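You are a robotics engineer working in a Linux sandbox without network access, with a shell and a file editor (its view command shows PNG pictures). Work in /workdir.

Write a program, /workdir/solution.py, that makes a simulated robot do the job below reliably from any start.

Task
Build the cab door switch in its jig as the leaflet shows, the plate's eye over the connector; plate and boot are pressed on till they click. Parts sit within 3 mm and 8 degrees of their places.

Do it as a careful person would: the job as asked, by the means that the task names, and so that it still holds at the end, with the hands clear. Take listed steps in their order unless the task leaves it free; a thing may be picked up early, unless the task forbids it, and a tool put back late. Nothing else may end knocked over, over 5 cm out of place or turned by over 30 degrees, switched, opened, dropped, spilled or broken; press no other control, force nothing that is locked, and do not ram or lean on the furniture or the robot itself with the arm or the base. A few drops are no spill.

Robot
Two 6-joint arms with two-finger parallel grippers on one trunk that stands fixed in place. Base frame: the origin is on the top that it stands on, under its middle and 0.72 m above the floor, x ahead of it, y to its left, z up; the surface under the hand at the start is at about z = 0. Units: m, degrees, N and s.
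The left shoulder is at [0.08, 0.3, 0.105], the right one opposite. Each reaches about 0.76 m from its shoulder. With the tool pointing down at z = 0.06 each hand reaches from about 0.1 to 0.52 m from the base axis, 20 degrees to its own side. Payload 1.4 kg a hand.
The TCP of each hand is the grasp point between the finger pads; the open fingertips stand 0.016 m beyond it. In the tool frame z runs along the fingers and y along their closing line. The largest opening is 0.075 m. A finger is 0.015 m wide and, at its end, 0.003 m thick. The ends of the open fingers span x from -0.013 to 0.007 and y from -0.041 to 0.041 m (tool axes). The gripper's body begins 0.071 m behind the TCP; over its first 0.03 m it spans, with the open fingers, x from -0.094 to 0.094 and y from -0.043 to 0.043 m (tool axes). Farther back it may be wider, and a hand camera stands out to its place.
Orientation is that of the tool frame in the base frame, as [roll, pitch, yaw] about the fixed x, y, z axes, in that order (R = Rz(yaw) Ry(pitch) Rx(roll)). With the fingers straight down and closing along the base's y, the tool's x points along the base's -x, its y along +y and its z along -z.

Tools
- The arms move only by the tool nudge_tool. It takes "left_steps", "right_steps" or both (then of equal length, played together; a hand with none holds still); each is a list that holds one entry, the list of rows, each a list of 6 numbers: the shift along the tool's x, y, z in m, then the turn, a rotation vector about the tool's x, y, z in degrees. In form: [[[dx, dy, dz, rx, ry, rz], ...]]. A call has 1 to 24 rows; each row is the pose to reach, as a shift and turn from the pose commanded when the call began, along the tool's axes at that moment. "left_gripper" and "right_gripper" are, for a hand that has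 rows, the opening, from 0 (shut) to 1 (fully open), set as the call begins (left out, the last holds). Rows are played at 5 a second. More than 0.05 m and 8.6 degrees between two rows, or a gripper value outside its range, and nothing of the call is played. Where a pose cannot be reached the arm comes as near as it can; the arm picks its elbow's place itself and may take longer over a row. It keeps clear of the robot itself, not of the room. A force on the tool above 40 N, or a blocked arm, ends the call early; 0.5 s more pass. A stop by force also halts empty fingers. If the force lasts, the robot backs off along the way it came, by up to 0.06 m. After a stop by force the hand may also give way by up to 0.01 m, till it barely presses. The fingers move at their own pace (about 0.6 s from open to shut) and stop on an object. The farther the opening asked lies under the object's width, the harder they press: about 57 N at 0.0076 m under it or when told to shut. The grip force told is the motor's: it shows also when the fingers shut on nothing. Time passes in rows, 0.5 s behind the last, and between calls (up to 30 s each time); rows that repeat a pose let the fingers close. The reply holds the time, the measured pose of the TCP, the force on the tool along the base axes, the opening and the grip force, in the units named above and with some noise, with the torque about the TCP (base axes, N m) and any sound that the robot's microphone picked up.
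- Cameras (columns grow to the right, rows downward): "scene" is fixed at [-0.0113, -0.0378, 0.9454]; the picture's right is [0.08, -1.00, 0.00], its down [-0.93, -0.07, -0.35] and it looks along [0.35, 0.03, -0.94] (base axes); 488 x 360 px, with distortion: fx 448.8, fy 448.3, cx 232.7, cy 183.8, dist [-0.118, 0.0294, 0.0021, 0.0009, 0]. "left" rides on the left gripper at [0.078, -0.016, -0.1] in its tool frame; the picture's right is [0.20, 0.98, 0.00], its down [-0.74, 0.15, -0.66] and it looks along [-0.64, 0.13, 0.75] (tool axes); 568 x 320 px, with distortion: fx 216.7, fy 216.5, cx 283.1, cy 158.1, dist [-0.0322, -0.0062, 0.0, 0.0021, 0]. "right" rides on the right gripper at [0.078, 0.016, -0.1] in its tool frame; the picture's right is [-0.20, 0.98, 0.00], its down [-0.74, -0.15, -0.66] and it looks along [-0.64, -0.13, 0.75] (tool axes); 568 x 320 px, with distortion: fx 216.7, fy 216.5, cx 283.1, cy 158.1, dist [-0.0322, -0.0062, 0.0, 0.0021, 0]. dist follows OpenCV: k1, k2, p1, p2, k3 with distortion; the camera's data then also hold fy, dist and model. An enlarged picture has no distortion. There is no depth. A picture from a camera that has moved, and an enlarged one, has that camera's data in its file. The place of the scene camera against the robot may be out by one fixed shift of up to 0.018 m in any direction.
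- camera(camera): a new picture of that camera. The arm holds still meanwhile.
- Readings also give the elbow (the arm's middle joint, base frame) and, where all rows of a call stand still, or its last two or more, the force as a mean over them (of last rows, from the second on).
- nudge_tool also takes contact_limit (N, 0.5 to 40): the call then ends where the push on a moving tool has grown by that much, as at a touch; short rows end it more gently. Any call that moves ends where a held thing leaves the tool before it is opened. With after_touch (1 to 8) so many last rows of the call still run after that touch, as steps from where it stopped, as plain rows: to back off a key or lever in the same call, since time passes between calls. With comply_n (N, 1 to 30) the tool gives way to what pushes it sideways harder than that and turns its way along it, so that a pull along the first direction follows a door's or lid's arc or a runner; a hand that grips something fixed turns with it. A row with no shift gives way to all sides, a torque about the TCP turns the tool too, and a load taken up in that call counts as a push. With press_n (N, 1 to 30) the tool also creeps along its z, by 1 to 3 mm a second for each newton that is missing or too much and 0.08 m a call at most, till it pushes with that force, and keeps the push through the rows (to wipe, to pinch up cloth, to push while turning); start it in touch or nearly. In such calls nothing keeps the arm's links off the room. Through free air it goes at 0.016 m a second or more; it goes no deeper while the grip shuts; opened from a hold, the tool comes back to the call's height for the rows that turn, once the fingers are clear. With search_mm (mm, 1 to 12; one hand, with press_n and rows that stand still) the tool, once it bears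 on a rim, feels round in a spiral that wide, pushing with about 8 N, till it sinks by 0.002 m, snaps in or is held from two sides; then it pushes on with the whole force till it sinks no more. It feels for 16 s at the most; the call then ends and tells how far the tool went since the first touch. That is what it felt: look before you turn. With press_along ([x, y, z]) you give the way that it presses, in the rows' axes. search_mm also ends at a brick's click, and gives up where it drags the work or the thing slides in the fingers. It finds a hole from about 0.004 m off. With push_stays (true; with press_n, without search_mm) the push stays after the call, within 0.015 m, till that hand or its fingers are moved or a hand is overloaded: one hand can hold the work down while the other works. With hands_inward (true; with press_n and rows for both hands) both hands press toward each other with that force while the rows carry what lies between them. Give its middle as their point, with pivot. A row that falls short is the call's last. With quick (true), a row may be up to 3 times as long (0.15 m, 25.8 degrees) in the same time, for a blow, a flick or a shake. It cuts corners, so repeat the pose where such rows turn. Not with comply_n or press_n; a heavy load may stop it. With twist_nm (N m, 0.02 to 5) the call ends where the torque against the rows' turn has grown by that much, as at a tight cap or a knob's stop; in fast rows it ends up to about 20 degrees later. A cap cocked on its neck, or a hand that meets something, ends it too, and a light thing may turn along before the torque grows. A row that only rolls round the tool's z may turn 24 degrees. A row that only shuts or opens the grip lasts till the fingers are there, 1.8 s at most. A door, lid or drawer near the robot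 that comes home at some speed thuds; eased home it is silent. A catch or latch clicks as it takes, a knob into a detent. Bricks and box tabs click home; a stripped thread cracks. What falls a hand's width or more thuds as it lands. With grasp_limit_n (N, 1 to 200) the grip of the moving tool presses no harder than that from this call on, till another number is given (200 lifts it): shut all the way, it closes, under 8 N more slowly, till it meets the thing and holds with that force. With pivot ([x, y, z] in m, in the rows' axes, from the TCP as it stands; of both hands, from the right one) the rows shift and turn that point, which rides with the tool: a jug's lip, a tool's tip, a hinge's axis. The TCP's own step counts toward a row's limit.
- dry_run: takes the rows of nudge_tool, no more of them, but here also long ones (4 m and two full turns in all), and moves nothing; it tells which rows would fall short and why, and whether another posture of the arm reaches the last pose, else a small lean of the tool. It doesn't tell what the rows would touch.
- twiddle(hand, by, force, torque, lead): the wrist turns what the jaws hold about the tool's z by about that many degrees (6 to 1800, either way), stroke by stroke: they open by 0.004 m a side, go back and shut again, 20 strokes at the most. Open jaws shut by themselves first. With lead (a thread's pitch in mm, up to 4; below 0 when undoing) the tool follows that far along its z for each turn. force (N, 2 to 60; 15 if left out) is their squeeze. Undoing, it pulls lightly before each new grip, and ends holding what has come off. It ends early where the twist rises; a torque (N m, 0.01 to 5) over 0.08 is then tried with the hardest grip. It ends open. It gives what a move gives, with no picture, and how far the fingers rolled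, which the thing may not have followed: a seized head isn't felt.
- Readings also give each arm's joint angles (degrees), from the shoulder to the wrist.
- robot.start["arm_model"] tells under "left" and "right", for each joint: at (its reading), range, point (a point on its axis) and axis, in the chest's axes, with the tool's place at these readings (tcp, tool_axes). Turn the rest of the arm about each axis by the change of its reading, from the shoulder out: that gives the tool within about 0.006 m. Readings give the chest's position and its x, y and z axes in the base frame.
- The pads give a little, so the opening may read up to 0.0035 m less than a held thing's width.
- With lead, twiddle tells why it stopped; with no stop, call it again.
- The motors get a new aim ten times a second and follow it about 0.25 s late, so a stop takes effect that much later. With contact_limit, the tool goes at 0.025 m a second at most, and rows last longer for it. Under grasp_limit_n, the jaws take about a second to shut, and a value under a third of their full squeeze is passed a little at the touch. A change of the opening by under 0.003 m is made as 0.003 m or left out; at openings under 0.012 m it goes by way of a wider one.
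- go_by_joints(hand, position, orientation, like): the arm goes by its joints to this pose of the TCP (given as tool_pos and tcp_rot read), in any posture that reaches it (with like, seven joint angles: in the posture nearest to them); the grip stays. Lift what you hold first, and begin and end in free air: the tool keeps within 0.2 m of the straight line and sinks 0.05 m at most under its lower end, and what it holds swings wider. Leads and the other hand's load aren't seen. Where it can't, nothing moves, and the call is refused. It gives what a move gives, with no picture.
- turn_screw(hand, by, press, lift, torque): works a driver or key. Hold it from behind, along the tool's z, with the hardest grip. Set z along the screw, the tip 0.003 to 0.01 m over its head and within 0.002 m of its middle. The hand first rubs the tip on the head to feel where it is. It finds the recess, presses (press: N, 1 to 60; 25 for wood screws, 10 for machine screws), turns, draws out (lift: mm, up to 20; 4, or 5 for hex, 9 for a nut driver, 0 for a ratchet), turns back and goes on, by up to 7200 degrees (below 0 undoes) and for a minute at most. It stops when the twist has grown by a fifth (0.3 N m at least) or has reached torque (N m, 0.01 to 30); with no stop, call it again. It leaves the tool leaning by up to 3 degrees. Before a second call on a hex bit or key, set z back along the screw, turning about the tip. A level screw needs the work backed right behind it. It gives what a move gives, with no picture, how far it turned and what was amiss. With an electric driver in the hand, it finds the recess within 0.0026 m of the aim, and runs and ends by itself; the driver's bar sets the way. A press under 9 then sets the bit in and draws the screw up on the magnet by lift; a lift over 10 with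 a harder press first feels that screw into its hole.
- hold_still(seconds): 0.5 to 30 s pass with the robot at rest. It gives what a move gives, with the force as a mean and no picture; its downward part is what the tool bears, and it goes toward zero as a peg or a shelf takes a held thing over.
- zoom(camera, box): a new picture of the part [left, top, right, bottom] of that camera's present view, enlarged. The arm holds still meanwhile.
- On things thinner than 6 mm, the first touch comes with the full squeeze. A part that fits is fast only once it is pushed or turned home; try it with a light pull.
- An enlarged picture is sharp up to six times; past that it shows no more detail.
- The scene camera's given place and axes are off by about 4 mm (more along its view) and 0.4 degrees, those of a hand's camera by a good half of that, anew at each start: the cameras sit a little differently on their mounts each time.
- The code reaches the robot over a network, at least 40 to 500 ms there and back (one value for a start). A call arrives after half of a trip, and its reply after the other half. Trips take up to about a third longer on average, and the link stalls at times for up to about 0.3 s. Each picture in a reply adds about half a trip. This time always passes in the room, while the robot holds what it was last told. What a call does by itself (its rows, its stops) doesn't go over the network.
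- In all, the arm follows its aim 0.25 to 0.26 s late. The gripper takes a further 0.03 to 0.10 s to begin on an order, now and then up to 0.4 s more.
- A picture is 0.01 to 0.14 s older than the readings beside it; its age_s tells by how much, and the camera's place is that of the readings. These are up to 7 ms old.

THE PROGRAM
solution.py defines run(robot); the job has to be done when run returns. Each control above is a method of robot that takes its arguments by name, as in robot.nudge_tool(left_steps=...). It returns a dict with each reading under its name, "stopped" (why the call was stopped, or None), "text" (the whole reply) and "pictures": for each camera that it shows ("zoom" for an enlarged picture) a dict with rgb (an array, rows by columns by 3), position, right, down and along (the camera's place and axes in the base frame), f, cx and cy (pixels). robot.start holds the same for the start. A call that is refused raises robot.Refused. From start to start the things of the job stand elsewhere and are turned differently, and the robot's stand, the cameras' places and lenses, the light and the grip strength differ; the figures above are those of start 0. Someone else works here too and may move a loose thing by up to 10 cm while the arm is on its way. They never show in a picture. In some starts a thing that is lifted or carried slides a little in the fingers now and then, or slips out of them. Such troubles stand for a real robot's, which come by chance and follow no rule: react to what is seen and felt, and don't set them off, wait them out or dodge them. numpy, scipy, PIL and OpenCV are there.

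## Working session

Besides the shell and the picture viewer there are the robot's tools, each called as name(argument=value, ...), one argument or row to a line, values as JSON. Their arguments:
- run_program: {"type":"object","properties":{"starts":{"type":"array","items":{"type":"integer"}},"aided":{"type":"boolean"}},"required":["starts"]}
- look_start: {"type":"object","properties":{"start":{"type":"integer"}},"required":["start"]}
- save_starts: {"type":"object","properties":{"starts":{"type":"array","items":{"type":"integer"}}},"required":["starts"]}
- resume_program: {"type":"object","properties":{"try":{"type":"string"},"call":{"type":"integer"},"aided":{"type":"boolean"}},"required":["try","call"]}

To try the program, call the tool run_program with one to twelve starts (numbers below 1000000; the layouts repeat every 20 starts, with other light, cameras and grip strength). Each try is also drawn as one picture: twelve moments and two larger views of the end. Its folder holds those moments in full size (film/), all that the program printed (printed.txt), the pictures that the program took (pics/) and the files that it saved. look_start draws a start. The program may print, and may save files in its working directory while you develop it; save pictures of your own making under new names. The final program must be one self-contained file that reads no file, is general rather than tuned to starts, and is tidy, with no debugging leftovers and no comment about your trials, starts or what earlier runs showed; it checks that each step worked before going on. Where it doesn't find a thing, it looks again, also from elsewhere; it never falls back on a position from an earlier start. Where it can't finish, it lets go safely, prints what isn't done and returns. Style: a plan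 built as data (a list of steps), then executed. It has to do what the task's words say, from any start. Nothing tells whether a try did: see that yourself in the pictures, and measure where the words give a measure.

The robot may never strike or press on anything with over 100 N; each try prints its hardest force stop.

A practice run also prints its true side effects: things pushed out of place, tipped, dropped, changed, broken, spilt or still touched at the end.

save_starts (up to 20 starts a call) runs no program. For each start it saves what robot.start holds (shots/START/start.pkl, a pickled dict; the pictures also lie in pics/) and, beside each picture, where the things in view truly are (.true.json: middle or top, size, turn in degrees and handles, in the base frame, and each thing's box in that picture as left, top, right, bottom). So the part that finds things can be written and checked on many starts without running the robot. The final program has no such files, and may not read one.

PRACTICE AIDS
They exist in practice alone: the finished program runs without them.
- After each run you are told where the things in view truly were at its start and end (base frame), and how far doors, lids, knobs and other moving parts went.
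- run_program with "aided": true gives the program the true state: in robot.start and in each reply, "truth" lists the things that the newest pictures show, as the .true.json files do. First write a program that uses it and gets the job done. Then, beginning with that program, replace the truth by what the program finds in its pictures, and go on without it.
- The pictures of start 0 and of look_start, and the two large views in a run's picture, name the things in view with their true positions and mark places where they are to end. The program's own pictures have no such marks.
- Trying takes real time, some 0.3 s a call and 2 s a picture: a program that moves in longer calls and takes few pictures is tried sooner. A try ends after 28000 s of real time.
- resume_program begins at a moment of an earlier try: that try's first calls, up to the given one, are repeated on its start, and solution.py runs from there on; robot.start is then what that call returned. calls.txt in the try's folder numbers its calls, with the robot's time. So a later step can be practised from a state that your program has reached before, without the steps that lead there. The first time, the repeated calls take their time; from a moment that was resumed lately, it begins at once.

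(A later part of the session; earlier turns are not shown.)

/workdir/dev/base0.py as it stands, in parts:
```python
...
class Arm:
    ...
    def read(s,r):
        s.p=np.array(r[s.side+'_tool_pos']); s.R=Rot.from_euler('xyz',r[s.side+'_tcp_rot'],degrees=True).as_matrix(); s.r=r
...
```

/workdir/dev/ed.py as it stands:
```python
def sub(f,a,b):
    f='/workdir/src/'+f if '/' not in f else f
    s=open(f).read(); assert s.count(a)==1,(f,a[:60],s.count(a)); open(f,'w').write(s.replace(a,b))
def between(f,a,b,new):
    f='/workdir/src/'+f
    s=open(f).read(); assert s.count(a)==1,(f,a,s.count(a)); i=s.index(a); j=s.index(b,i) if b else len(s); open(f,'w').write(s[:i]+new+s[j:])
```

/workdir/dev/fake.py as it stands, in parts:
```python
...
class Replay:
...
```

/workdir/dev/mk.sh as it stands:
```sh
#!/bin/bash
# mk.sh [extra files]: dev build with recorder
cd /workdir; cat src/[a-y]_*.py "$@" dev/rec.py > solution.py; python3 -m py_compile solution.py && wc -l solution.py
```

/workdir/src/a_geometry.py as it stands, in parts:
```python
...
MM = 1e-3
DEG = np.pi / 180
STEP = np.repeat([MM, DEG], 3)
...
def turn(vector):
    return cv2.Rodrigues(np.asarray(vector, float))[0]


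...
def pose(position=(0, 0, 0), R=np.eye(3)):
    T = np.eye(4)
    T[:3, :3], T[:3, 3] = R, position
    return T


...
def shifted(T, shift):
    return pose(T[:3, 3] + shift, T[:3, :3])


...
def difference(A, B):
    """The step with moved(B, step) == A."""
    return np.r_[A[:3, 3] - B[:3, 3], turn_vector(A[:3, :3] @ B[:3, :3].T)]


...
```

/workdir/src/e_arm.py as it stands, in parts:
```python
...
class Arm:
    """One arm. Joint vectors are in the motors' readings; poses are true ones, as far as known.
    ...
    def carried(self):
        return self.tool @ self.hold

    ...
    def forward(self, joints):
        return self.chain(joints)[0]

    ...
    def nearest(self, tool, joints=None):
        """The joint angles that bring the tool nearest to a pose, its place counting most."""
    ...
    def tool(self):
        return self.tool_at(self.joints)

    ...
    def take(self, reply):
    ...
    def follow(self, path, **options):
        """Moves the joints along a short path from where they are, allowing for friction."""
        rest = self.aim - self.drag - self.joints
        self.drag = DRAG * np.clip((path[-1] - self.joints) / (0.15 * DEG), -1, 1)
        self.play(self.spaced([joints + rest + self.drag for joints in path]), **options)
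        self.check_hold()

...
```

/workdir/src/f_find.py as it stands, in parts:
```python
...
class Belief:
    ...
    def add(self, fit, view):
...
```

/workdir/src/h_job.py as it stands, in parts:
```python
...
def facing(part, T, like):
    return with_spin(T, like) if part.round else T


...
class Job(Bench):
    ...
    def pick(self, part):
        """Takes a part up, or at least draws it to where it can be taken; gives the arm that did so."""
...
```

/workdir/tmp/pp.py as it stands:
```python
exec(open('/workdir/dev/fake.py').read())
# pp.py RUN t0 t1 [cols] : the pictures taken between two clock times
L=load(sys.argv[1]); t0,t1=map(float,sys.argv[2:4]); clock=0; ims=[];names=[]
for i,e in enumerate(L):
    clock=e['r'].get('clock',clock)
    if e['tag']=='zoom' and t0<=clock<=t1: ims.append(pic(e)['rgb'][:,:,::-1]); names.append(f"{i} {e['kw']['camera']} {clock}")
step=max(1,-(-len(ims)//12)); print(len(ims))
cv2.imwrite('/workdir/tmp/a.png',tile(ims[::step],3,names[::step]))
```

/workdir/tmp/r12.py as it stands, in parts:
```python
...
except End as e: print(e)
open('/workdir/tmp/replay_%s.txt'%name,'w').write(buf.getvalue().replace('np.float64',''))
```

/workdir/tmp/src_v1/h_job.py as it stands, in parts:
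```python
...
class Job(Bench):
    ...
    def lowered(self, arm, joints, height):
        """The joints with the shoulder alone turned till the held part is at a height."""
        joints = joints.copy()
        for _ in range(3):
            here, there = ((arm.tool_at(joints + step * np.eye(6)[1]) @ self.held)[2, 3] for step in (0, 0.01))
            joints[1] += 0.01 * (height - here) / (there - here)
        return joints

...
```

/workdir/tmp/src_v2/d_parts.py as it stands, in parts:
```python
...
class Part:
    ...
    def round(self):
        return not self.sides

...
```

View /workdir/tmp/b.png

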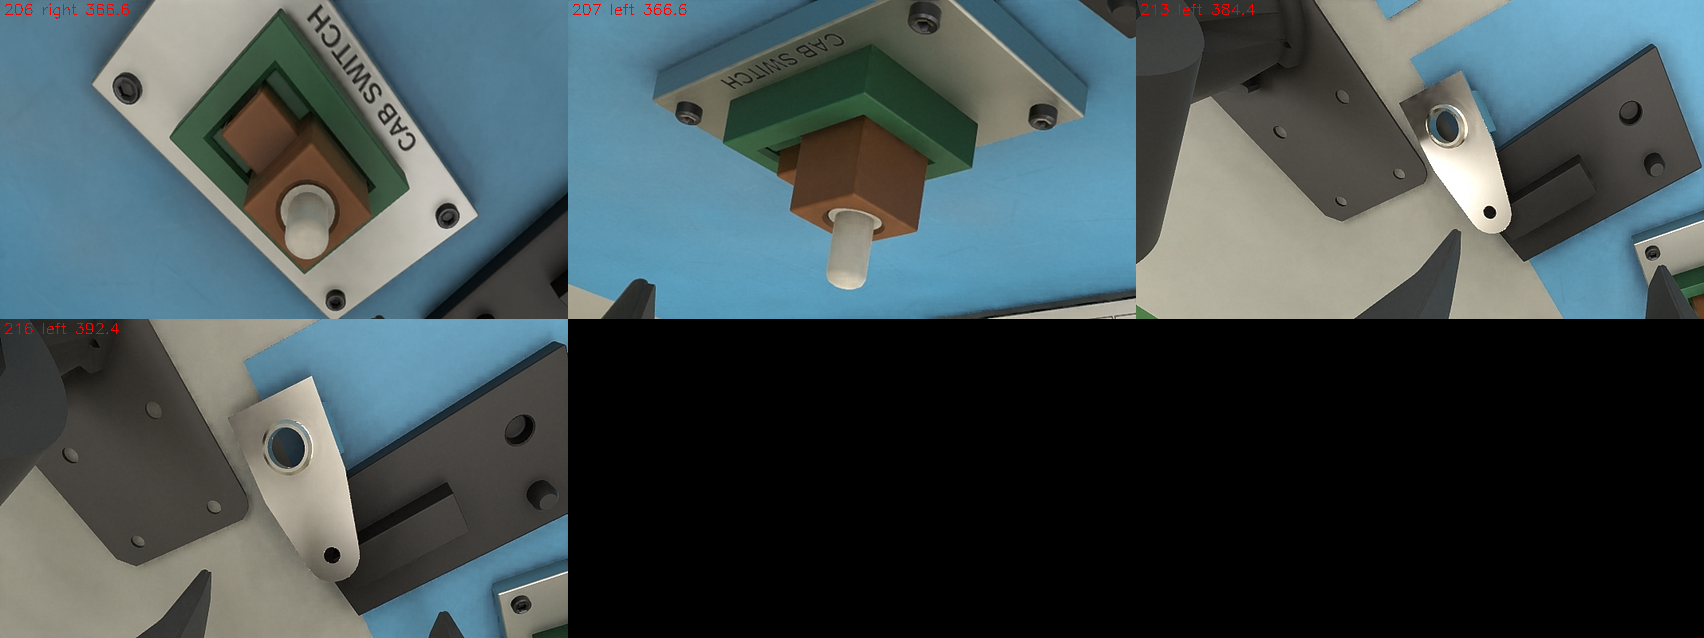

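View /workdir/tmp/a.png

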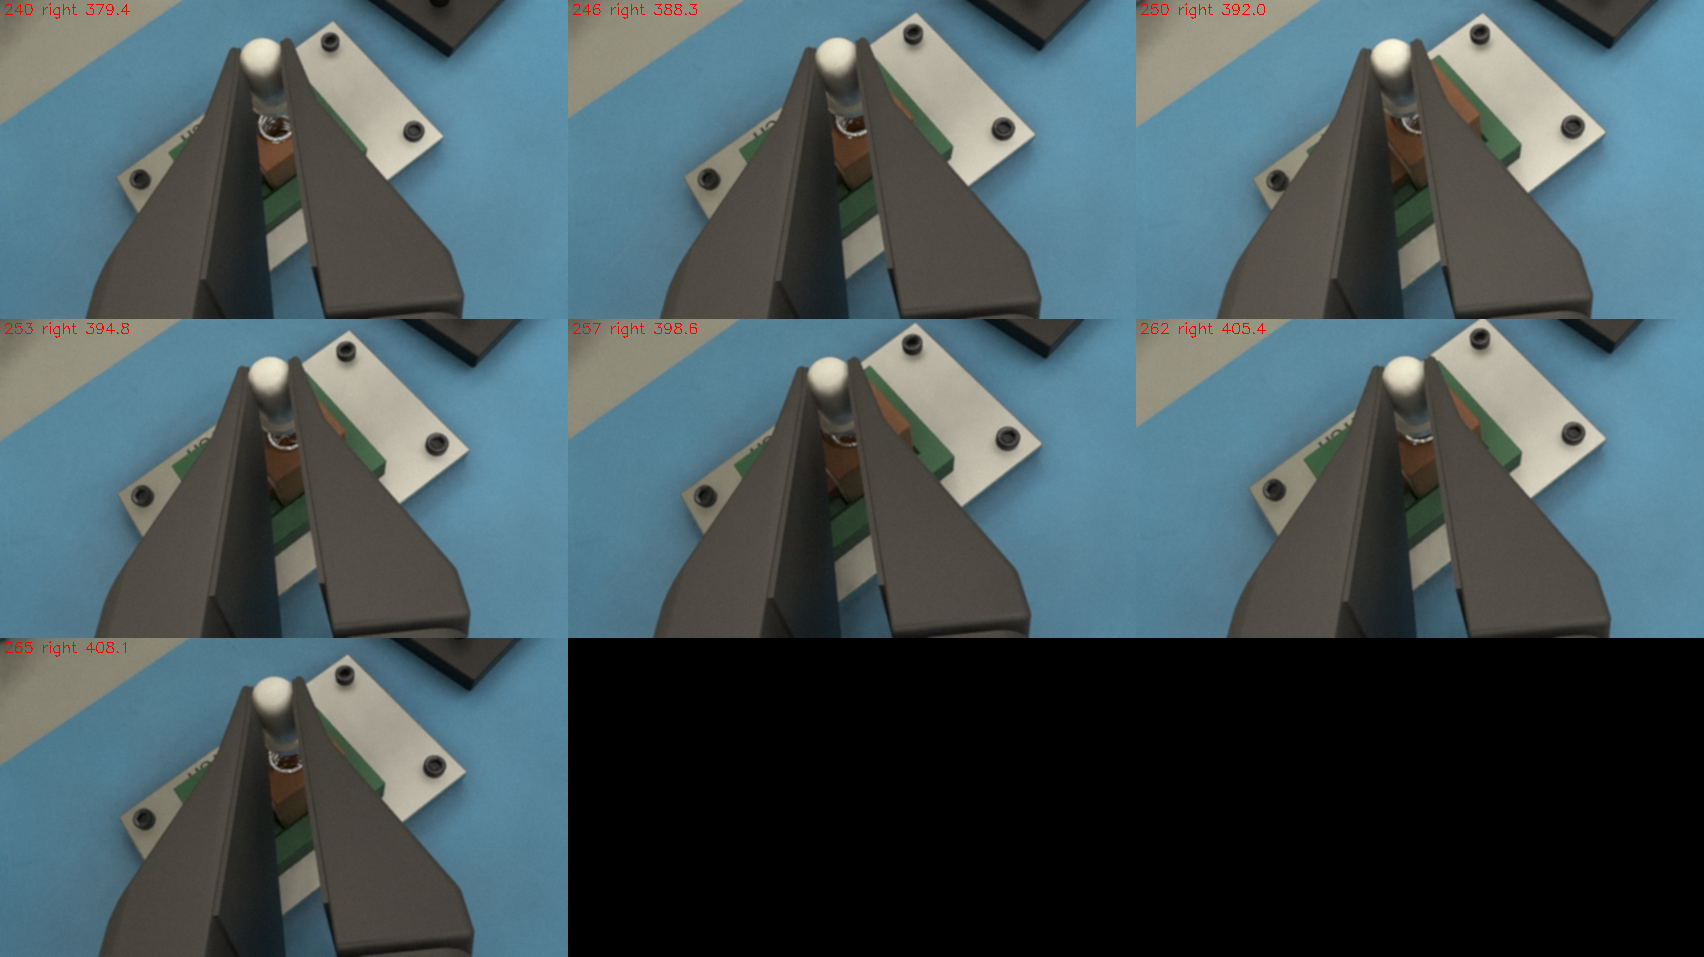

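```bash
cd /workdir && export OMP_NUM_THREADS=1 OPENBLAS_NUM_THREADS=1 && cat > tmp/r26.py <<'E'
exec(open('/workdir/dev/fake.py').read())
name=sys.argv[1]; lo,hi=map(int,sys.argv[2:4])
r=Replay(name); L=r.L; arms={s:Arm(r,s) for s in ('left','right')}
cmd={s:a.forward(a.joints) for s,a in arms.items()}
for i,e in enumerate(L[:hi]):
    if e['tag']!='nudge_tool': continue
    side='left' if 'left_steps' in e['kw'] else 'right'; a=arms[side]
    row=np.array(e['kw'][side+'_steps'][0][-1]); cmd[side]=cmd[side]@pose(row[:3],turn(row[3:]*DEG))
    a.take(e['r'])
    if e['r']['stopped'] or 'short by' in e['r']['text']: cmd[side]=a.forward(a.joints)
    if i>=lo:
        q=a.nearest(cmd[side],a.joints)
        print(i,side,len(e['kw'][side+'_steps'][0]),(a.joints/DEG).round(1),'aim-q',((q-a.joints)/DEG).round(2),(a.tool[:3,3]/MM).round(1),a.force,e['r'][side+'_moment'])
E
python3 tmp/r26.py 025_start167 241 268;  python3 tmp/pp.py 025_start187 380 425
```

```text
242 right 7 [44.8 44.2 82.3 73.8 30.7 57.6] aim-q [-0.34  2.45  1.06 -0.83  0.83  0.44] [208.5  75.9  85.9] [0.4 0.2 1.1] [-0.02, 0.02, -0.05]
243 right 7 [45.  44.6 83.3 72.9 31.1 57.9] aim-q [-0.27  2.59  0.26 -0.02  0.62 -0.07] [206.3  74.4  78.6] [ 0.6 -0.5  0.6] [0.0, -0.02, -0.01]
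244 right 7 [44.8 45.1 82.9 73.9 31.1 57.5] aim-q [-0.2   2.59  0.26 -0.45  0.32  0.31] [206.8  73.4  77.8] [0.2 0.9 2.2] [-0.08, -0.12, 0.03]
245 right 7 [44.7 45.6 82.6 73.9 31.2 57.4] aim-q [-0.14  2.35  0.4  -0.33  0.26  0.14] [207.8  73.5  75.6] [-1.4 -0.5  0.6] [0.03, 0.03, 0.0]
248 right 7 [45.  47.3 82.3 73.8 31.3 57.6] aim-q [-0.54  3.26  0.53 -0.17  0.12 -0.03] [206.7  74.4  65.6] [-1.6 -0.9  1.8] [0.0, -0.03, -0.01]
249 right 2 [44.4 47.2 82.3 76.2 30.4 56.2] aim-q [-0.66  1.94 -0.28  0.44 -0.68 -0.37] [206.7  70.4  72. ] [-0.8 -0.5  0.4] [0.01, -0.06, 0.01]
252 right 7 [44.5 47.2 82.  75.  30.1 56.2] aim-q [-0.57  1.71  0.37 -0.35 -0.14 -0.16] [208.6  73.1  71.2] [-0.6 -0.4  0.2] [-0.04, 0.0, -0.01]
255 right 7 [44.5 48.1 81.7 75.4 30.1 56. ] aim-q [-0.6   2.77  0.55 -0.57 -0.05  0.05] [208.5  73.2  67.6] [-1.8 -0.4  1.5] [0.02, -0.01, -0.02]
256 right 2 [44.5 47.9 81.8 75.7 30.6 57. ] aim-q [-0.44  0.15 -0.08  0.35  0.65  0.52] [207.8  72.5  67.2] [ 0.2  0.3 -0.1] [0.02, -0.02, 0.02]
259 right 7 [44.5 46.3 82.9 73.5 31.9 58.4] aim-q [ 0.04  0.94  0.25 -0.42  0.52  0.47] [209.2  72.1  68.3] [ 0.5 -0.6  0.3] [0.01, 0.04, 0.02]
260 right 7 [44.6 46.  82.9 73.3 31.9 58.7] aim-q [-0.02  0.63  0.06 -0.39  0.19 -0.05] [208.9  73.   69.4] [-0.1 -0.4  0.3] [0.02, 0.0, -0.04]
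261 right 7 [44.7 45.4 83.  73.  31.9 58.9] aim-q [-0.08  0.89 -0.06  0.09  0.19 -0.25] [208.7  73.7  72.6] [-0.4 -0.5 -0.2] [-0.01, 0.01, 0.0]
264 right 7 [44.7 46.4 82.7 73.9 29.7 56.8] aim-q [-0.21  1.12  0.27  0.    0.66  0.2 ] [207.5  74.5  74.4] [-0.3 -0.4  0.5] [0.04, 0.02, 0.03]
267 right 7 [44.7 47.8 82.8 74.4 29.7 56.6] aim-q [-0.26  2.1  -0.02 -0.24  0.39  0.21] [205.7  73.   66.1] [-0.4 -1.3  0.9] [-0.02, 0.01, -0.01]
3
```

View /workdir/tmp/a.png

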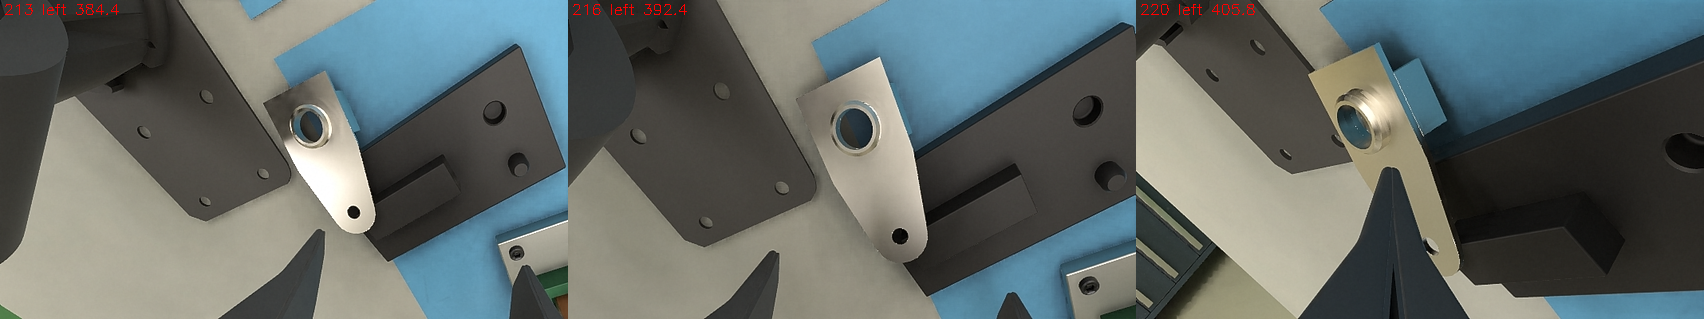

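```bash
cd /workdir && export OMP_NUM_THREADS=1 OPENBLAS_NUM_THREADS=1 && cat src/c_fit.py | sed -n 1,232p
```

```text
# ---------------------------------------------------------------- pictures and edge fitting

BORDER = 80


def pick_pixels(image, pixels):
    if np.size(pixels) == 0:
        return np.zeros((0, image.shape[2]))
    flat = np.asarray(pixels, np.float32).reshape(len(pixels), -1, 2)
    values = cv2.remap(image, flat, None, cv2.INTER_LINEAR, borderMode=cv2.BORDER_REPLICATE)
    return values.reshape(np.shape(pixels)[:-1] + image.shape[2:])


class View:
    """A picture with its camera's pose (x right, y down, z along the view)."""

    def __init__(self, picture, camera):
        self.picture = picture
        self.rgb = np.ascontiguousarray(picture["rgb"][:, :, :3])
        self.f, self.centre = picture["f"], np.array([picture["cx"], picture["cy"]])
        self.size = np.array(self.rgb.shape[1::-1])
        self.camera = camera
        self.blockers = []
        self.tone = np.log(self.rgb.astype(np.float32) + 20)
        self.blurs, self.maps, self.fills = {}, {}, {}

    @property
    def eye(self):
        return self.camera[:3, 3]

    def project(self, points):
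        p = (np.asarray(points) - self.eye) @ self.camera[:3, :3]
        return self.centre + self.f * p[..., :2] / np.maximum(p[..., 2:], 1e-3)

    def rays(self, pixels):
        p = (np.atleast_2d(pixels) - self.centre) / self.f
        return unit(np.c_[p, np.ones(len(p))] @ self.camera[:3, :3].T)

    def on_level(self, pixels, z):
        """Where the pixels' rays meet the level plane at height z."""
        rays = self.rays(pixels)
        return self.eye + rays * (z - self.eye[2]) / np.minimum(rays[:, 2:], -1e-3)

    def inside(self, pixels, margin=3):
        return np.all((pixels > margin) & (pixels < self.size - 1 - margin), axis=-1)

    def open_to(self, points, anywhere=False):
        """Which points are in the picture (or anywhere) with nothing known in front of them."""
        seen = self.inside(self.project(points)) | anywhere
        for shape, T, grow in self.blockers:
            back = inv(T)
            seen[seen] = ~shape.hides(apply(back, self.eye), apply(back, points[seen]), grow)
        return seen

    def scale(self, point):
        """Pixels per metre at a point."""
        return self.f / max((point - self.eye) @ self.camera[:3, 2], 0.02)

    def blurred(self, blur):
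        if blur not in self.blurs:
            self.blurs[blur] = cv2.GaussianBlur(self.tone, (0, 0), blur)
        return self.blurs[blur]

    def sample(self, pixels, blur):
        return pick_pixels(self.blurred(blur), pixels)

    @cached_property
    def qualities(self):
        r, g, b = cv2.split(self.blurred(0.6))
        detail = cv2.GaussianBlur(np.abs(r - cv2.GaussianBlur(self.tone[:, :, 0], (0, 0), 1.4)), (0, 0), 1.5)
        return np.dstack([g, r - b, g - (r + b) / 2, detail])

    @cached_property
    def corners(self):
        return sum(cv2.cornerMinEigenVal(channel, 7) for channel in cv2.split(self.blurred(1)))

    def colours(self, pixels):
        """Brightness, redness, greenness and the strength of fine detail at the pixels."""
        return pick_pixels(self.qualities, pixels)

    def filled(self, point):
        """The view with the gaps of a wire coil near the point filled in, so that it shows as one body."""
        size = 2 * int(1.7 * MM * self.scale(point) + 1) + 1
        if size not in self.fills:
            disc = cv2.getStructuringElement(cv2.MORPH_ELLIPSE, (size, size))
            tone = cv2.GaussianBlur(self.tone[:, :, 0], (0, 0), 0.6)
            closed, opened = (cv2.morphologyEx(tone, way, disc) for way in (cv2.MORPH_CLOSE, cv2.MORPH_OPEN))
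            wiry = cv2.morphologyEx(np.minimum(closed - opened, 0.4), cv2.MORPH_CLOSE, disc)
            self.fills[size] = np.dstack([0.6 * closed, 1.5 * wiry, 0 * wiry]), {}, {}
        view = copy.copy(self)
        view.tone, view.blurs, view.maps = self.fills[size]
        return view

    def edge_maps(self, scale):
        """How clear (in per cent) an edge of each of eight directions is near each pixel, at about a pixel a mm."""
        shrink = 1 / max(1, round(scale * MM / 0.65) / 2)
        if shrink not in self.maps:
            tone = cv2.resize(self.tone, None, fx=shrink, fy=shrink, interpolation=cv2.INTER_AREA)
            tone = cv2.GaussianBlur(tone, (0, 0), 0.7)
            gx, gy = (cv2.Sobel(tone, -1, dx, 1 - dx, scale=0.25) for dx in (1, 0))
            a, b = (gx * gx - gy * gy).sum(axis=2), 2 * (gx * gy).sum(axis=2)
            size = np.hypot(a, b) ** 0.5
            strength = np.clip((size - 0.025) / 0.12, 0, 1) * (size / (cv2.dilate(size, np.ones((3, 3))) + 1e-6))
            maps = [cv2.dilate(strength * ((1 + np.cos(np.arctan2(b, a) - k * np.pi / 4)) / 2) ** 4, np.ones((3, 3)))
                    for k in range(8)]
            maps = (100 * np.array(maps) - 50 * np.roll(maps, 4, axis=0)).astype(np.int8)
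            self.maps[shrink] = np.pad(maps, ((0, 0), (BORDER, BORDER), (BORDER, BORDER)))
        return shrink, self.maps[shrink]

    def edges_of(self, shape, T, anywhere=False):
        """The shape's visible edge points: indices, places, pixels and normals in the picture."""
        eye = apply(inv(T), self.eye)
        points, tangents, seen = shape.outline(eye)
        seen[seen] = ~shape.hides(eye, points[seen])
        index = np.flatnonzero(seen)
        index = index[self.open_to(apply(T, points[index]), anywhere)]
        places = apply(T, points[index])
        pixels = self.project(places)
        along = unit(self.project(places + 1e-4 * tangents[index] @ T[:3, :3].T) - pixels)
        return index, places, pixels, along[:, ::-1] * [1, -1]

    def steps(self, pixels, normals, reach, keep=4):
        """Offsets and strengths of the clearest steps in tone along each normal."""
        blur = 0.8 if reach < 10 else 1.5
        offsets = np.arange(-np.ceil(reach) - 2, np.ceil(reach) + 3)
        along = normals[:, ::-1] * [1, -1]
        line = pixels[:, None] + offsets[:, None] * normals[:, None]
        lanes = [self.sample(line + k * blur * along[:, None], blur) for k in (-2, 0, 2)]
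        tones = sum(lanes) / 3
        across = np.linalg.norm(tones[:, 2:] - tones[:, :-2], axis=2) * blur
        sideways = np.linalg.norm(lanes[2] - lanes[0], axis=2)[:, 1:-1] / 2
        before, mid, after = across[:, :-2], across[:, 1:-1], across[:, 2:]
        peak = (mid > before) & (mid >= after) & (mid > 1.5 * sideways[:, 1:-1]) & (mid > 0.035)
        where = offsets[2:-2] + 0.5 * (before - after) / np.minimum(before - 2 * mid + after, -1e-9)
        strength = np.where(peak, mid, 0)
        best = np.argsort(-strength, axis=1)[:, :keep]
        return np.take_along_axis(where, best, 1), np.take_along_axis(strength, best, 1)


@dataclass
class Fit:
    pose: np.ndarray
    score: float = 0.0
    seen: int = 0
    information: np.ndarray = field(default_factory=lambda: np.zeros((6, 6)))
    marks: float = 1.0


def match(where, strength, offset, width):
    """For each edge point the likeliest step near its present offset, and a weight for it."""
    likely = np.minimum(strength / 0.25, 1) ** 0.7 * np.exp(-0.5 * ((where - offset[:, None]) / width) ** 2)
    best = likely.argmax(axis=1)[:, None]
    return np.take_along_axis(where, best, 1)[:, 0], np.take_along_axis(likely, best, 1)[:, 0]


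def fit_shape(shape, views, guess, spread, reaches=(4, 2, 1, 0.6), prior=None):
    """Fits a shape's edges to the views.

    spread says how far each of the six coordinates may stray from the prior (the guess if none
    is given), or is a 6 x 6 information matrix. reaches are the search widths in mm, round by
    round. The score is the share of edge points that found a step in the picture.
    """
    prior = guess if prior is None else prior
    hold = spread if np.ndim(spread) == 2 else np.diag(1 / np.square(spread))
    T, result = guess, Fit(guess)
    for reach in reaches:
        parts, marks = [], []
        for view in views:
            index, places, pixels, normals = view.edges_of(shape, T)
            if len(places) < 8:
                continue
            marks += list(index < shape.marks)
            scale = view.scale(T[:3, 3])
            p = (places - view.eye) @ view.camera[:3, :3]
            depth = -(normals * p[:, :2]).sum(axis=1) / p[:, 2]
            push = view.f / p[:, 2:] * np.c_[normals, depth] @ view.camera[:3, :3].T
            width = max(reach * MM * scale, 2.0)
            parts.append((np.c_[push, np.cross(places - T[:3, 3], push)], width, scale,
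                          *view.steps(pixels, normals, width)))
        if not parts:
            return Fit(guess)
        step, off = np.zeros(6), difference(T, prior)
        for narrow in (0.6, 0.45, 0.35):
            information, pull = np.zeros((6, 6)), np.zeros(6)
            for J, width, scale, where, strength in parts:
                target, weight = match(where, strength, J @ step, narrow * width)
                weight = weight / (3 * max(narrow * width, 0.2 * MM * scale)) ** 2
                information += J.T @ (J * weight[:, None])
                pull += J.T @ (weight * target)
            step = np.linalg.solve(information + hold, pull - hold @ off)
        T = moved(T, step)
        hits = np.concatenate([
            ((np.abs(where - (J @ step)[:, None]) < max(0.3 * MM * scale, 0.9)) & (strength > 0.05)).any(axis=1)
            for J, width, scale, where, strength in parts])
        result = Fit(T, float(hits.mean()), len(hits), information, (hits[marks].sum() + 2) / (sum(marks) + 2))
    return result


def slides(reach, axes=(X, Y)):
    """A grid of shifts along two axes."""
    steps = np.linspace(-reach, reach, 2 * int(reach / (0.8 * MM)) + 1)
    return np.stack(np.meshgrid(steps, steps), -1).reshape(-1, 2) @ np.array(axes)


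def scan(shape, views, poses, shifts, keep=3):
    """Slides the shape's outline over the views from each pose; gives the best (score, pose) pairs."""
    found, moves = [], {}
    for T in poses:
        middle, totals, count = apply(T, shape.middle), np.zeros(len(shifts)), 0
        for view in views:
            _, _, pixels, normals = view.edges_of(shape, T, anywhere=True)
            if len(pixels) < 12:
                continue
            shrink, maps = view.edge_maps(view.scale(middle))
            key = (id(view), *middle.round(3))
            if key not in moves:
                move = (view.project(middle + shifts) - view.project(middle)) * shrink
                moves[key] = np.clip(np.round(move), 1 - BORDER, BORDER - 1).astype(int).T
            across, down = moves[key]
            size = (np.ptp(down) + 1, np.ptp(across) + 1)
            windows = np.lib.stride_tricks.sliding_window_view(maps, size, axis=(1, 2))
            bins = np.round(np.arctan2(normals[:, 1], normals[:, 0]) / (np.pi / 8)).astype(int) % 8
            u, v = (np.round((pixels + 0.5) * shrink - 0.5).astype(int) + BORDER + [across.min(), down.min()]).T
            near = (u >= 0) & (u < windows.shape[2]) & (v >= 0) & (v < windows.shape[1])
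            total = windows[bins[near], v[near], u[near]].sum(axis=0, dtype=np.int32)
            total = cv2.GaussianBlur(total.astype(np.float32) / 100, (0, 0), 0.8)
            totals += total[down - down.min(), across - across.min()]
            count += len(pixels)
        if count:
            found.append((totals.max() / count, shifted(T, shifts[totals.argmax()])))
    return sorted(found, key=lambda item: -item[0])[:keep]
```

```bash
cd /workdir && export OMP_NUM_THREADS=1 OPENBLAS_NUM_THREADS=1 && cat > tmp/e17.py <<'E'
exec(open('/workdir/dev/ed.py').read())
h='h_job.py'
between(h,"        before = belief.pose\n","\n    def pick(","""        before, shown = belief.pose, value > 0.3 or fit.score > 0.65
        if shown:
            fit.pose = facing(part, fit.pose, belief.pose)
            belief.add(fit, view)
            self.loose[part] = belief.pose
        print('    track',round(value,2),round(fit.score,2),(difference(belief.pose,before)/STEP).round(1))
        return shown
""")
between(h,"        arm.follow(np.linspace(arm.joints, arm.lowered","        goal = facing(arm.part, shifted(entry, (height","""        for _ in range(3):
            arm.follow(np.linspace(arm.joints, arm.lowered(arm.joints, entry[2, 3] - 0.005), 8)[1:])
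            print('  dipped',(difference(arm.carried,facing(arm.part,entry,arm.carried))/STEP).round(1),arm.force)
            if arm.carried[2, 3] < entry[2, 3] - 0.0015 or arm.force[2] > 4:
                break
""")
E
python3 tmp/e17.py; dev/mk.sh; grep -h dipped runs/02[01]*/debug.txt | awk '{print $0}' | sed 's/np.float64//g' | cut -c1-70 | head -50 | column -c 220
```

```text
2044 solution.pybash: column: command not found
```

run_program(
  starts=[167,187],
  aided=true,
)

```text
start 167: the program ran to its end; ended at 971 s after 433 calls; force stops 0; side effects: none; picture: runs/026_start167/film.png
truly, at the start (base frame, m): brown switch housing middle [0.351, -0.065, 0.018], turned 75.0 degrees; coil spring middle [0.295, 0.11, 0.013], turned -103.0 degrees; white plunger middle [0.17, -0.136, 0.015], turned 75.0 degrees; steel switch plate middle [0.122, 0.203, 0.015], turned -90.0 degrees; black rubber boot middle [0.084, -0.048, 0.011], turned -33.0 degrees; grey switch cover middle [0.301, 0.306, 0.008], turned -16.0 degrees; boot tip middle [0.288, 0.31, 0.018], slid to 0.0 (shut 0.0, open 0.004); boot tip middle [0.278, 0.38, 0.018], slid to 0.0 (shut 0.0, open 0.004); grey switch cover middle [0.292, 0.381, 0.008], turned 6.0 degrees; grey switch cover middle [0.191, 0.308, 0.008], turned 11.0 degrees; small kit board middle [0.168, 0.176, 0.011], turned -81.0 degrees; leaflet middle [0.5, -0.053, 0.133], turned -89.0 degrees; grey switch cover middle [0.182, 0.373, 0.008], turned -10.0 degrees; red thumb screw middle [0.318, 0.49, 0.024], turned -90.0 degrees; red thumb screw middle [0.318, 0.53, 0.024], turned -90.0 degrees; leaflet middle [0.487, 0.55, 0.133], turned -90.0 degrees
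truly, at the end (base frame, m): brown switch housing middle [0.218, 0.062, 0.03], turned -90.0 degrees; coil spring middle [0.218, 0.07, 0.031], turned -120.0 degrees; white plunger middle [0.218, 0.07, 0.052], turned 76.0 degrees; steel switch plate middle [0.094, 0.162, 0.01], turned -110.0 degrees; black rubber boot middle [0.084, -0.048, 0.011], turned -33.0 degrees; grey switch cover middle [0.191, 0.308, 0.008], turned 11.0 degrees; boot tip middle [0.278, 0.38, 0.018], slid to 0.0 (shut 0.0, open 0.004); boot tip middle [0.288, 0.31, 0.018], slid to 0.0 (shut 0.0, open 0.004); grey switch cover middle [0.182, 0.373, 0.008], turned -10.0 degrees; grey switch cover middle [0.292, 0.381, 0.008], turned 6.0 degrees; grey switch cover middle [0.301, 0.306, 0.008], turned -16.0 degrees; red thumb screw middle [0.318, 0.49, 0.024], turned -90.0 degrees; small kit board middle [0.168, 0.175, 0.011], turned -80.0 degrees; red thumb screw middle [0.318, 0.53, 0.024], turned -90.0 degrees; screw holder middle [0.318, 0.55, 0.008], turned -90.0 degrees; red thumb screw middle [0.318, 0.57, 0.024], turned -90.0 degrees
truly, parts that move: boot tip slides from 0 (shut) to 4 (open) mm: 0 at the start, 0 to 0 on the way, 0 at the end
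troubles 11 Not done: put the plate on, its eye over the connector; pres
calls 434 pics 144 cpu 400

start 187: the program ran to its end; ended at 1236 s after 564 calls; force stops 0; side effects: none; picture: runs/026_start187/film.png
truly, at the start (base frame, m): brown switch housing middle [0.351, -0.065, 0.018], turned 75.0 degrees; coil spring middle [0.295, 0.11, 0.013], turned -103.0 degrees; white plunger middle [0.17, -0.136, 0.015], turned 75.0 degrees; steel switch plate middle [0.122, 0.203, 0.015], turned -90.0 degrees; black rubber boot middle [0.084, -0.048, 0.011], turned -33.0 degrees; grey switch cover middle [0.301, 0.306, 0.008], turned -16.0 degrees; boot tip middle [0.288, 0.31, 0.018], slid to 0.0 (shut 0.0, open 0.004); boot tip middle [0.278, 0.38, 0.018], slid to 0.0 (shut 0.0, open 0.004); grey switch cover middle [0.292, 0.381, 0.008], turned 6.0 degrees; grey switch cover middle [0.191, 0.308, 0.008], turned 11.0 degrees; boot tip middle [0.178, 0.305, 0.018], slid to 0.0 (shut 0.0, open 0.004); small kit board middle [0.168, 0.176, 0.011], turned -81.0 degrees; leaflet middle [0.503, -0.054, 0.133], turned -89.0 degrees; grey switch cover middle [0.182, 0.373, 0.008], turned -10.0 degrees; boot tip middle [0.168, 0.375, 0.018], slid to 0.0 (shut 0.0, open 0.004); red thumb screw middle [0.318, 0.49, 0.024], turned -90.0 degrees
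truly, at the end (base frame, m): brown switch housing middle [0.218, 0.062, 0.03], turned -90.0 degrees; coil spring middle [0.218, 0.071, 0.031], turned -119.0 degrees; steel switch plate middle [0.218, 0.052, 0.047], turned -91.0 degrees; black rubber boot middle [0.218, 0.07, 0.061], turned -21.0 degrees; boot tip middle [0.178, 0.305, 0.018], slid to 0.0 (shut 0.0, open 0.004); boot tip middle [0.168, 0.375, 0.018], slid to 0.0 (shut 0.0, open 0.004); grey switch cover middle [0.191, 0.308, 0.008], turned 11.0 degrees; boot tip middle [0.278, 0.38, 0.018], slid to 0.0 (shut 0.0, open 0.004); boot tip middle [0.288, 0.31, 0.018], slid to 0.0 (shut 0.0, open 0.004); grey switch cover middle [0.182, 0.373, 0.008], turned -10.0 degrees; grey switch cover middle [0.292, 0.381, 0.008], turned 6.0 degrees; grey switch cover middle [0.301, 0.306, 0.008], turned -16.0 degrees; red thumb screw middle [0.318, 0.49, 0.024], turned -90.0 degrees; small kit board middle [0.169, 0.169, 0.011], turned -89.0 degrees; red thumb screw middle [0.318, 0.53, 0.024], turned -90.0 degrees; screw holder middle [0.318, 0.55, 0.008], turned -90.0 degrees
truly, parts that move: boot tip slides from 0 (shut) to 4 (open) mm: 0 at the start, 0 to 0 on the way, 0 at the end
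troubles 5 The switch is built.
calls 565 pics 170 cpu 362
```

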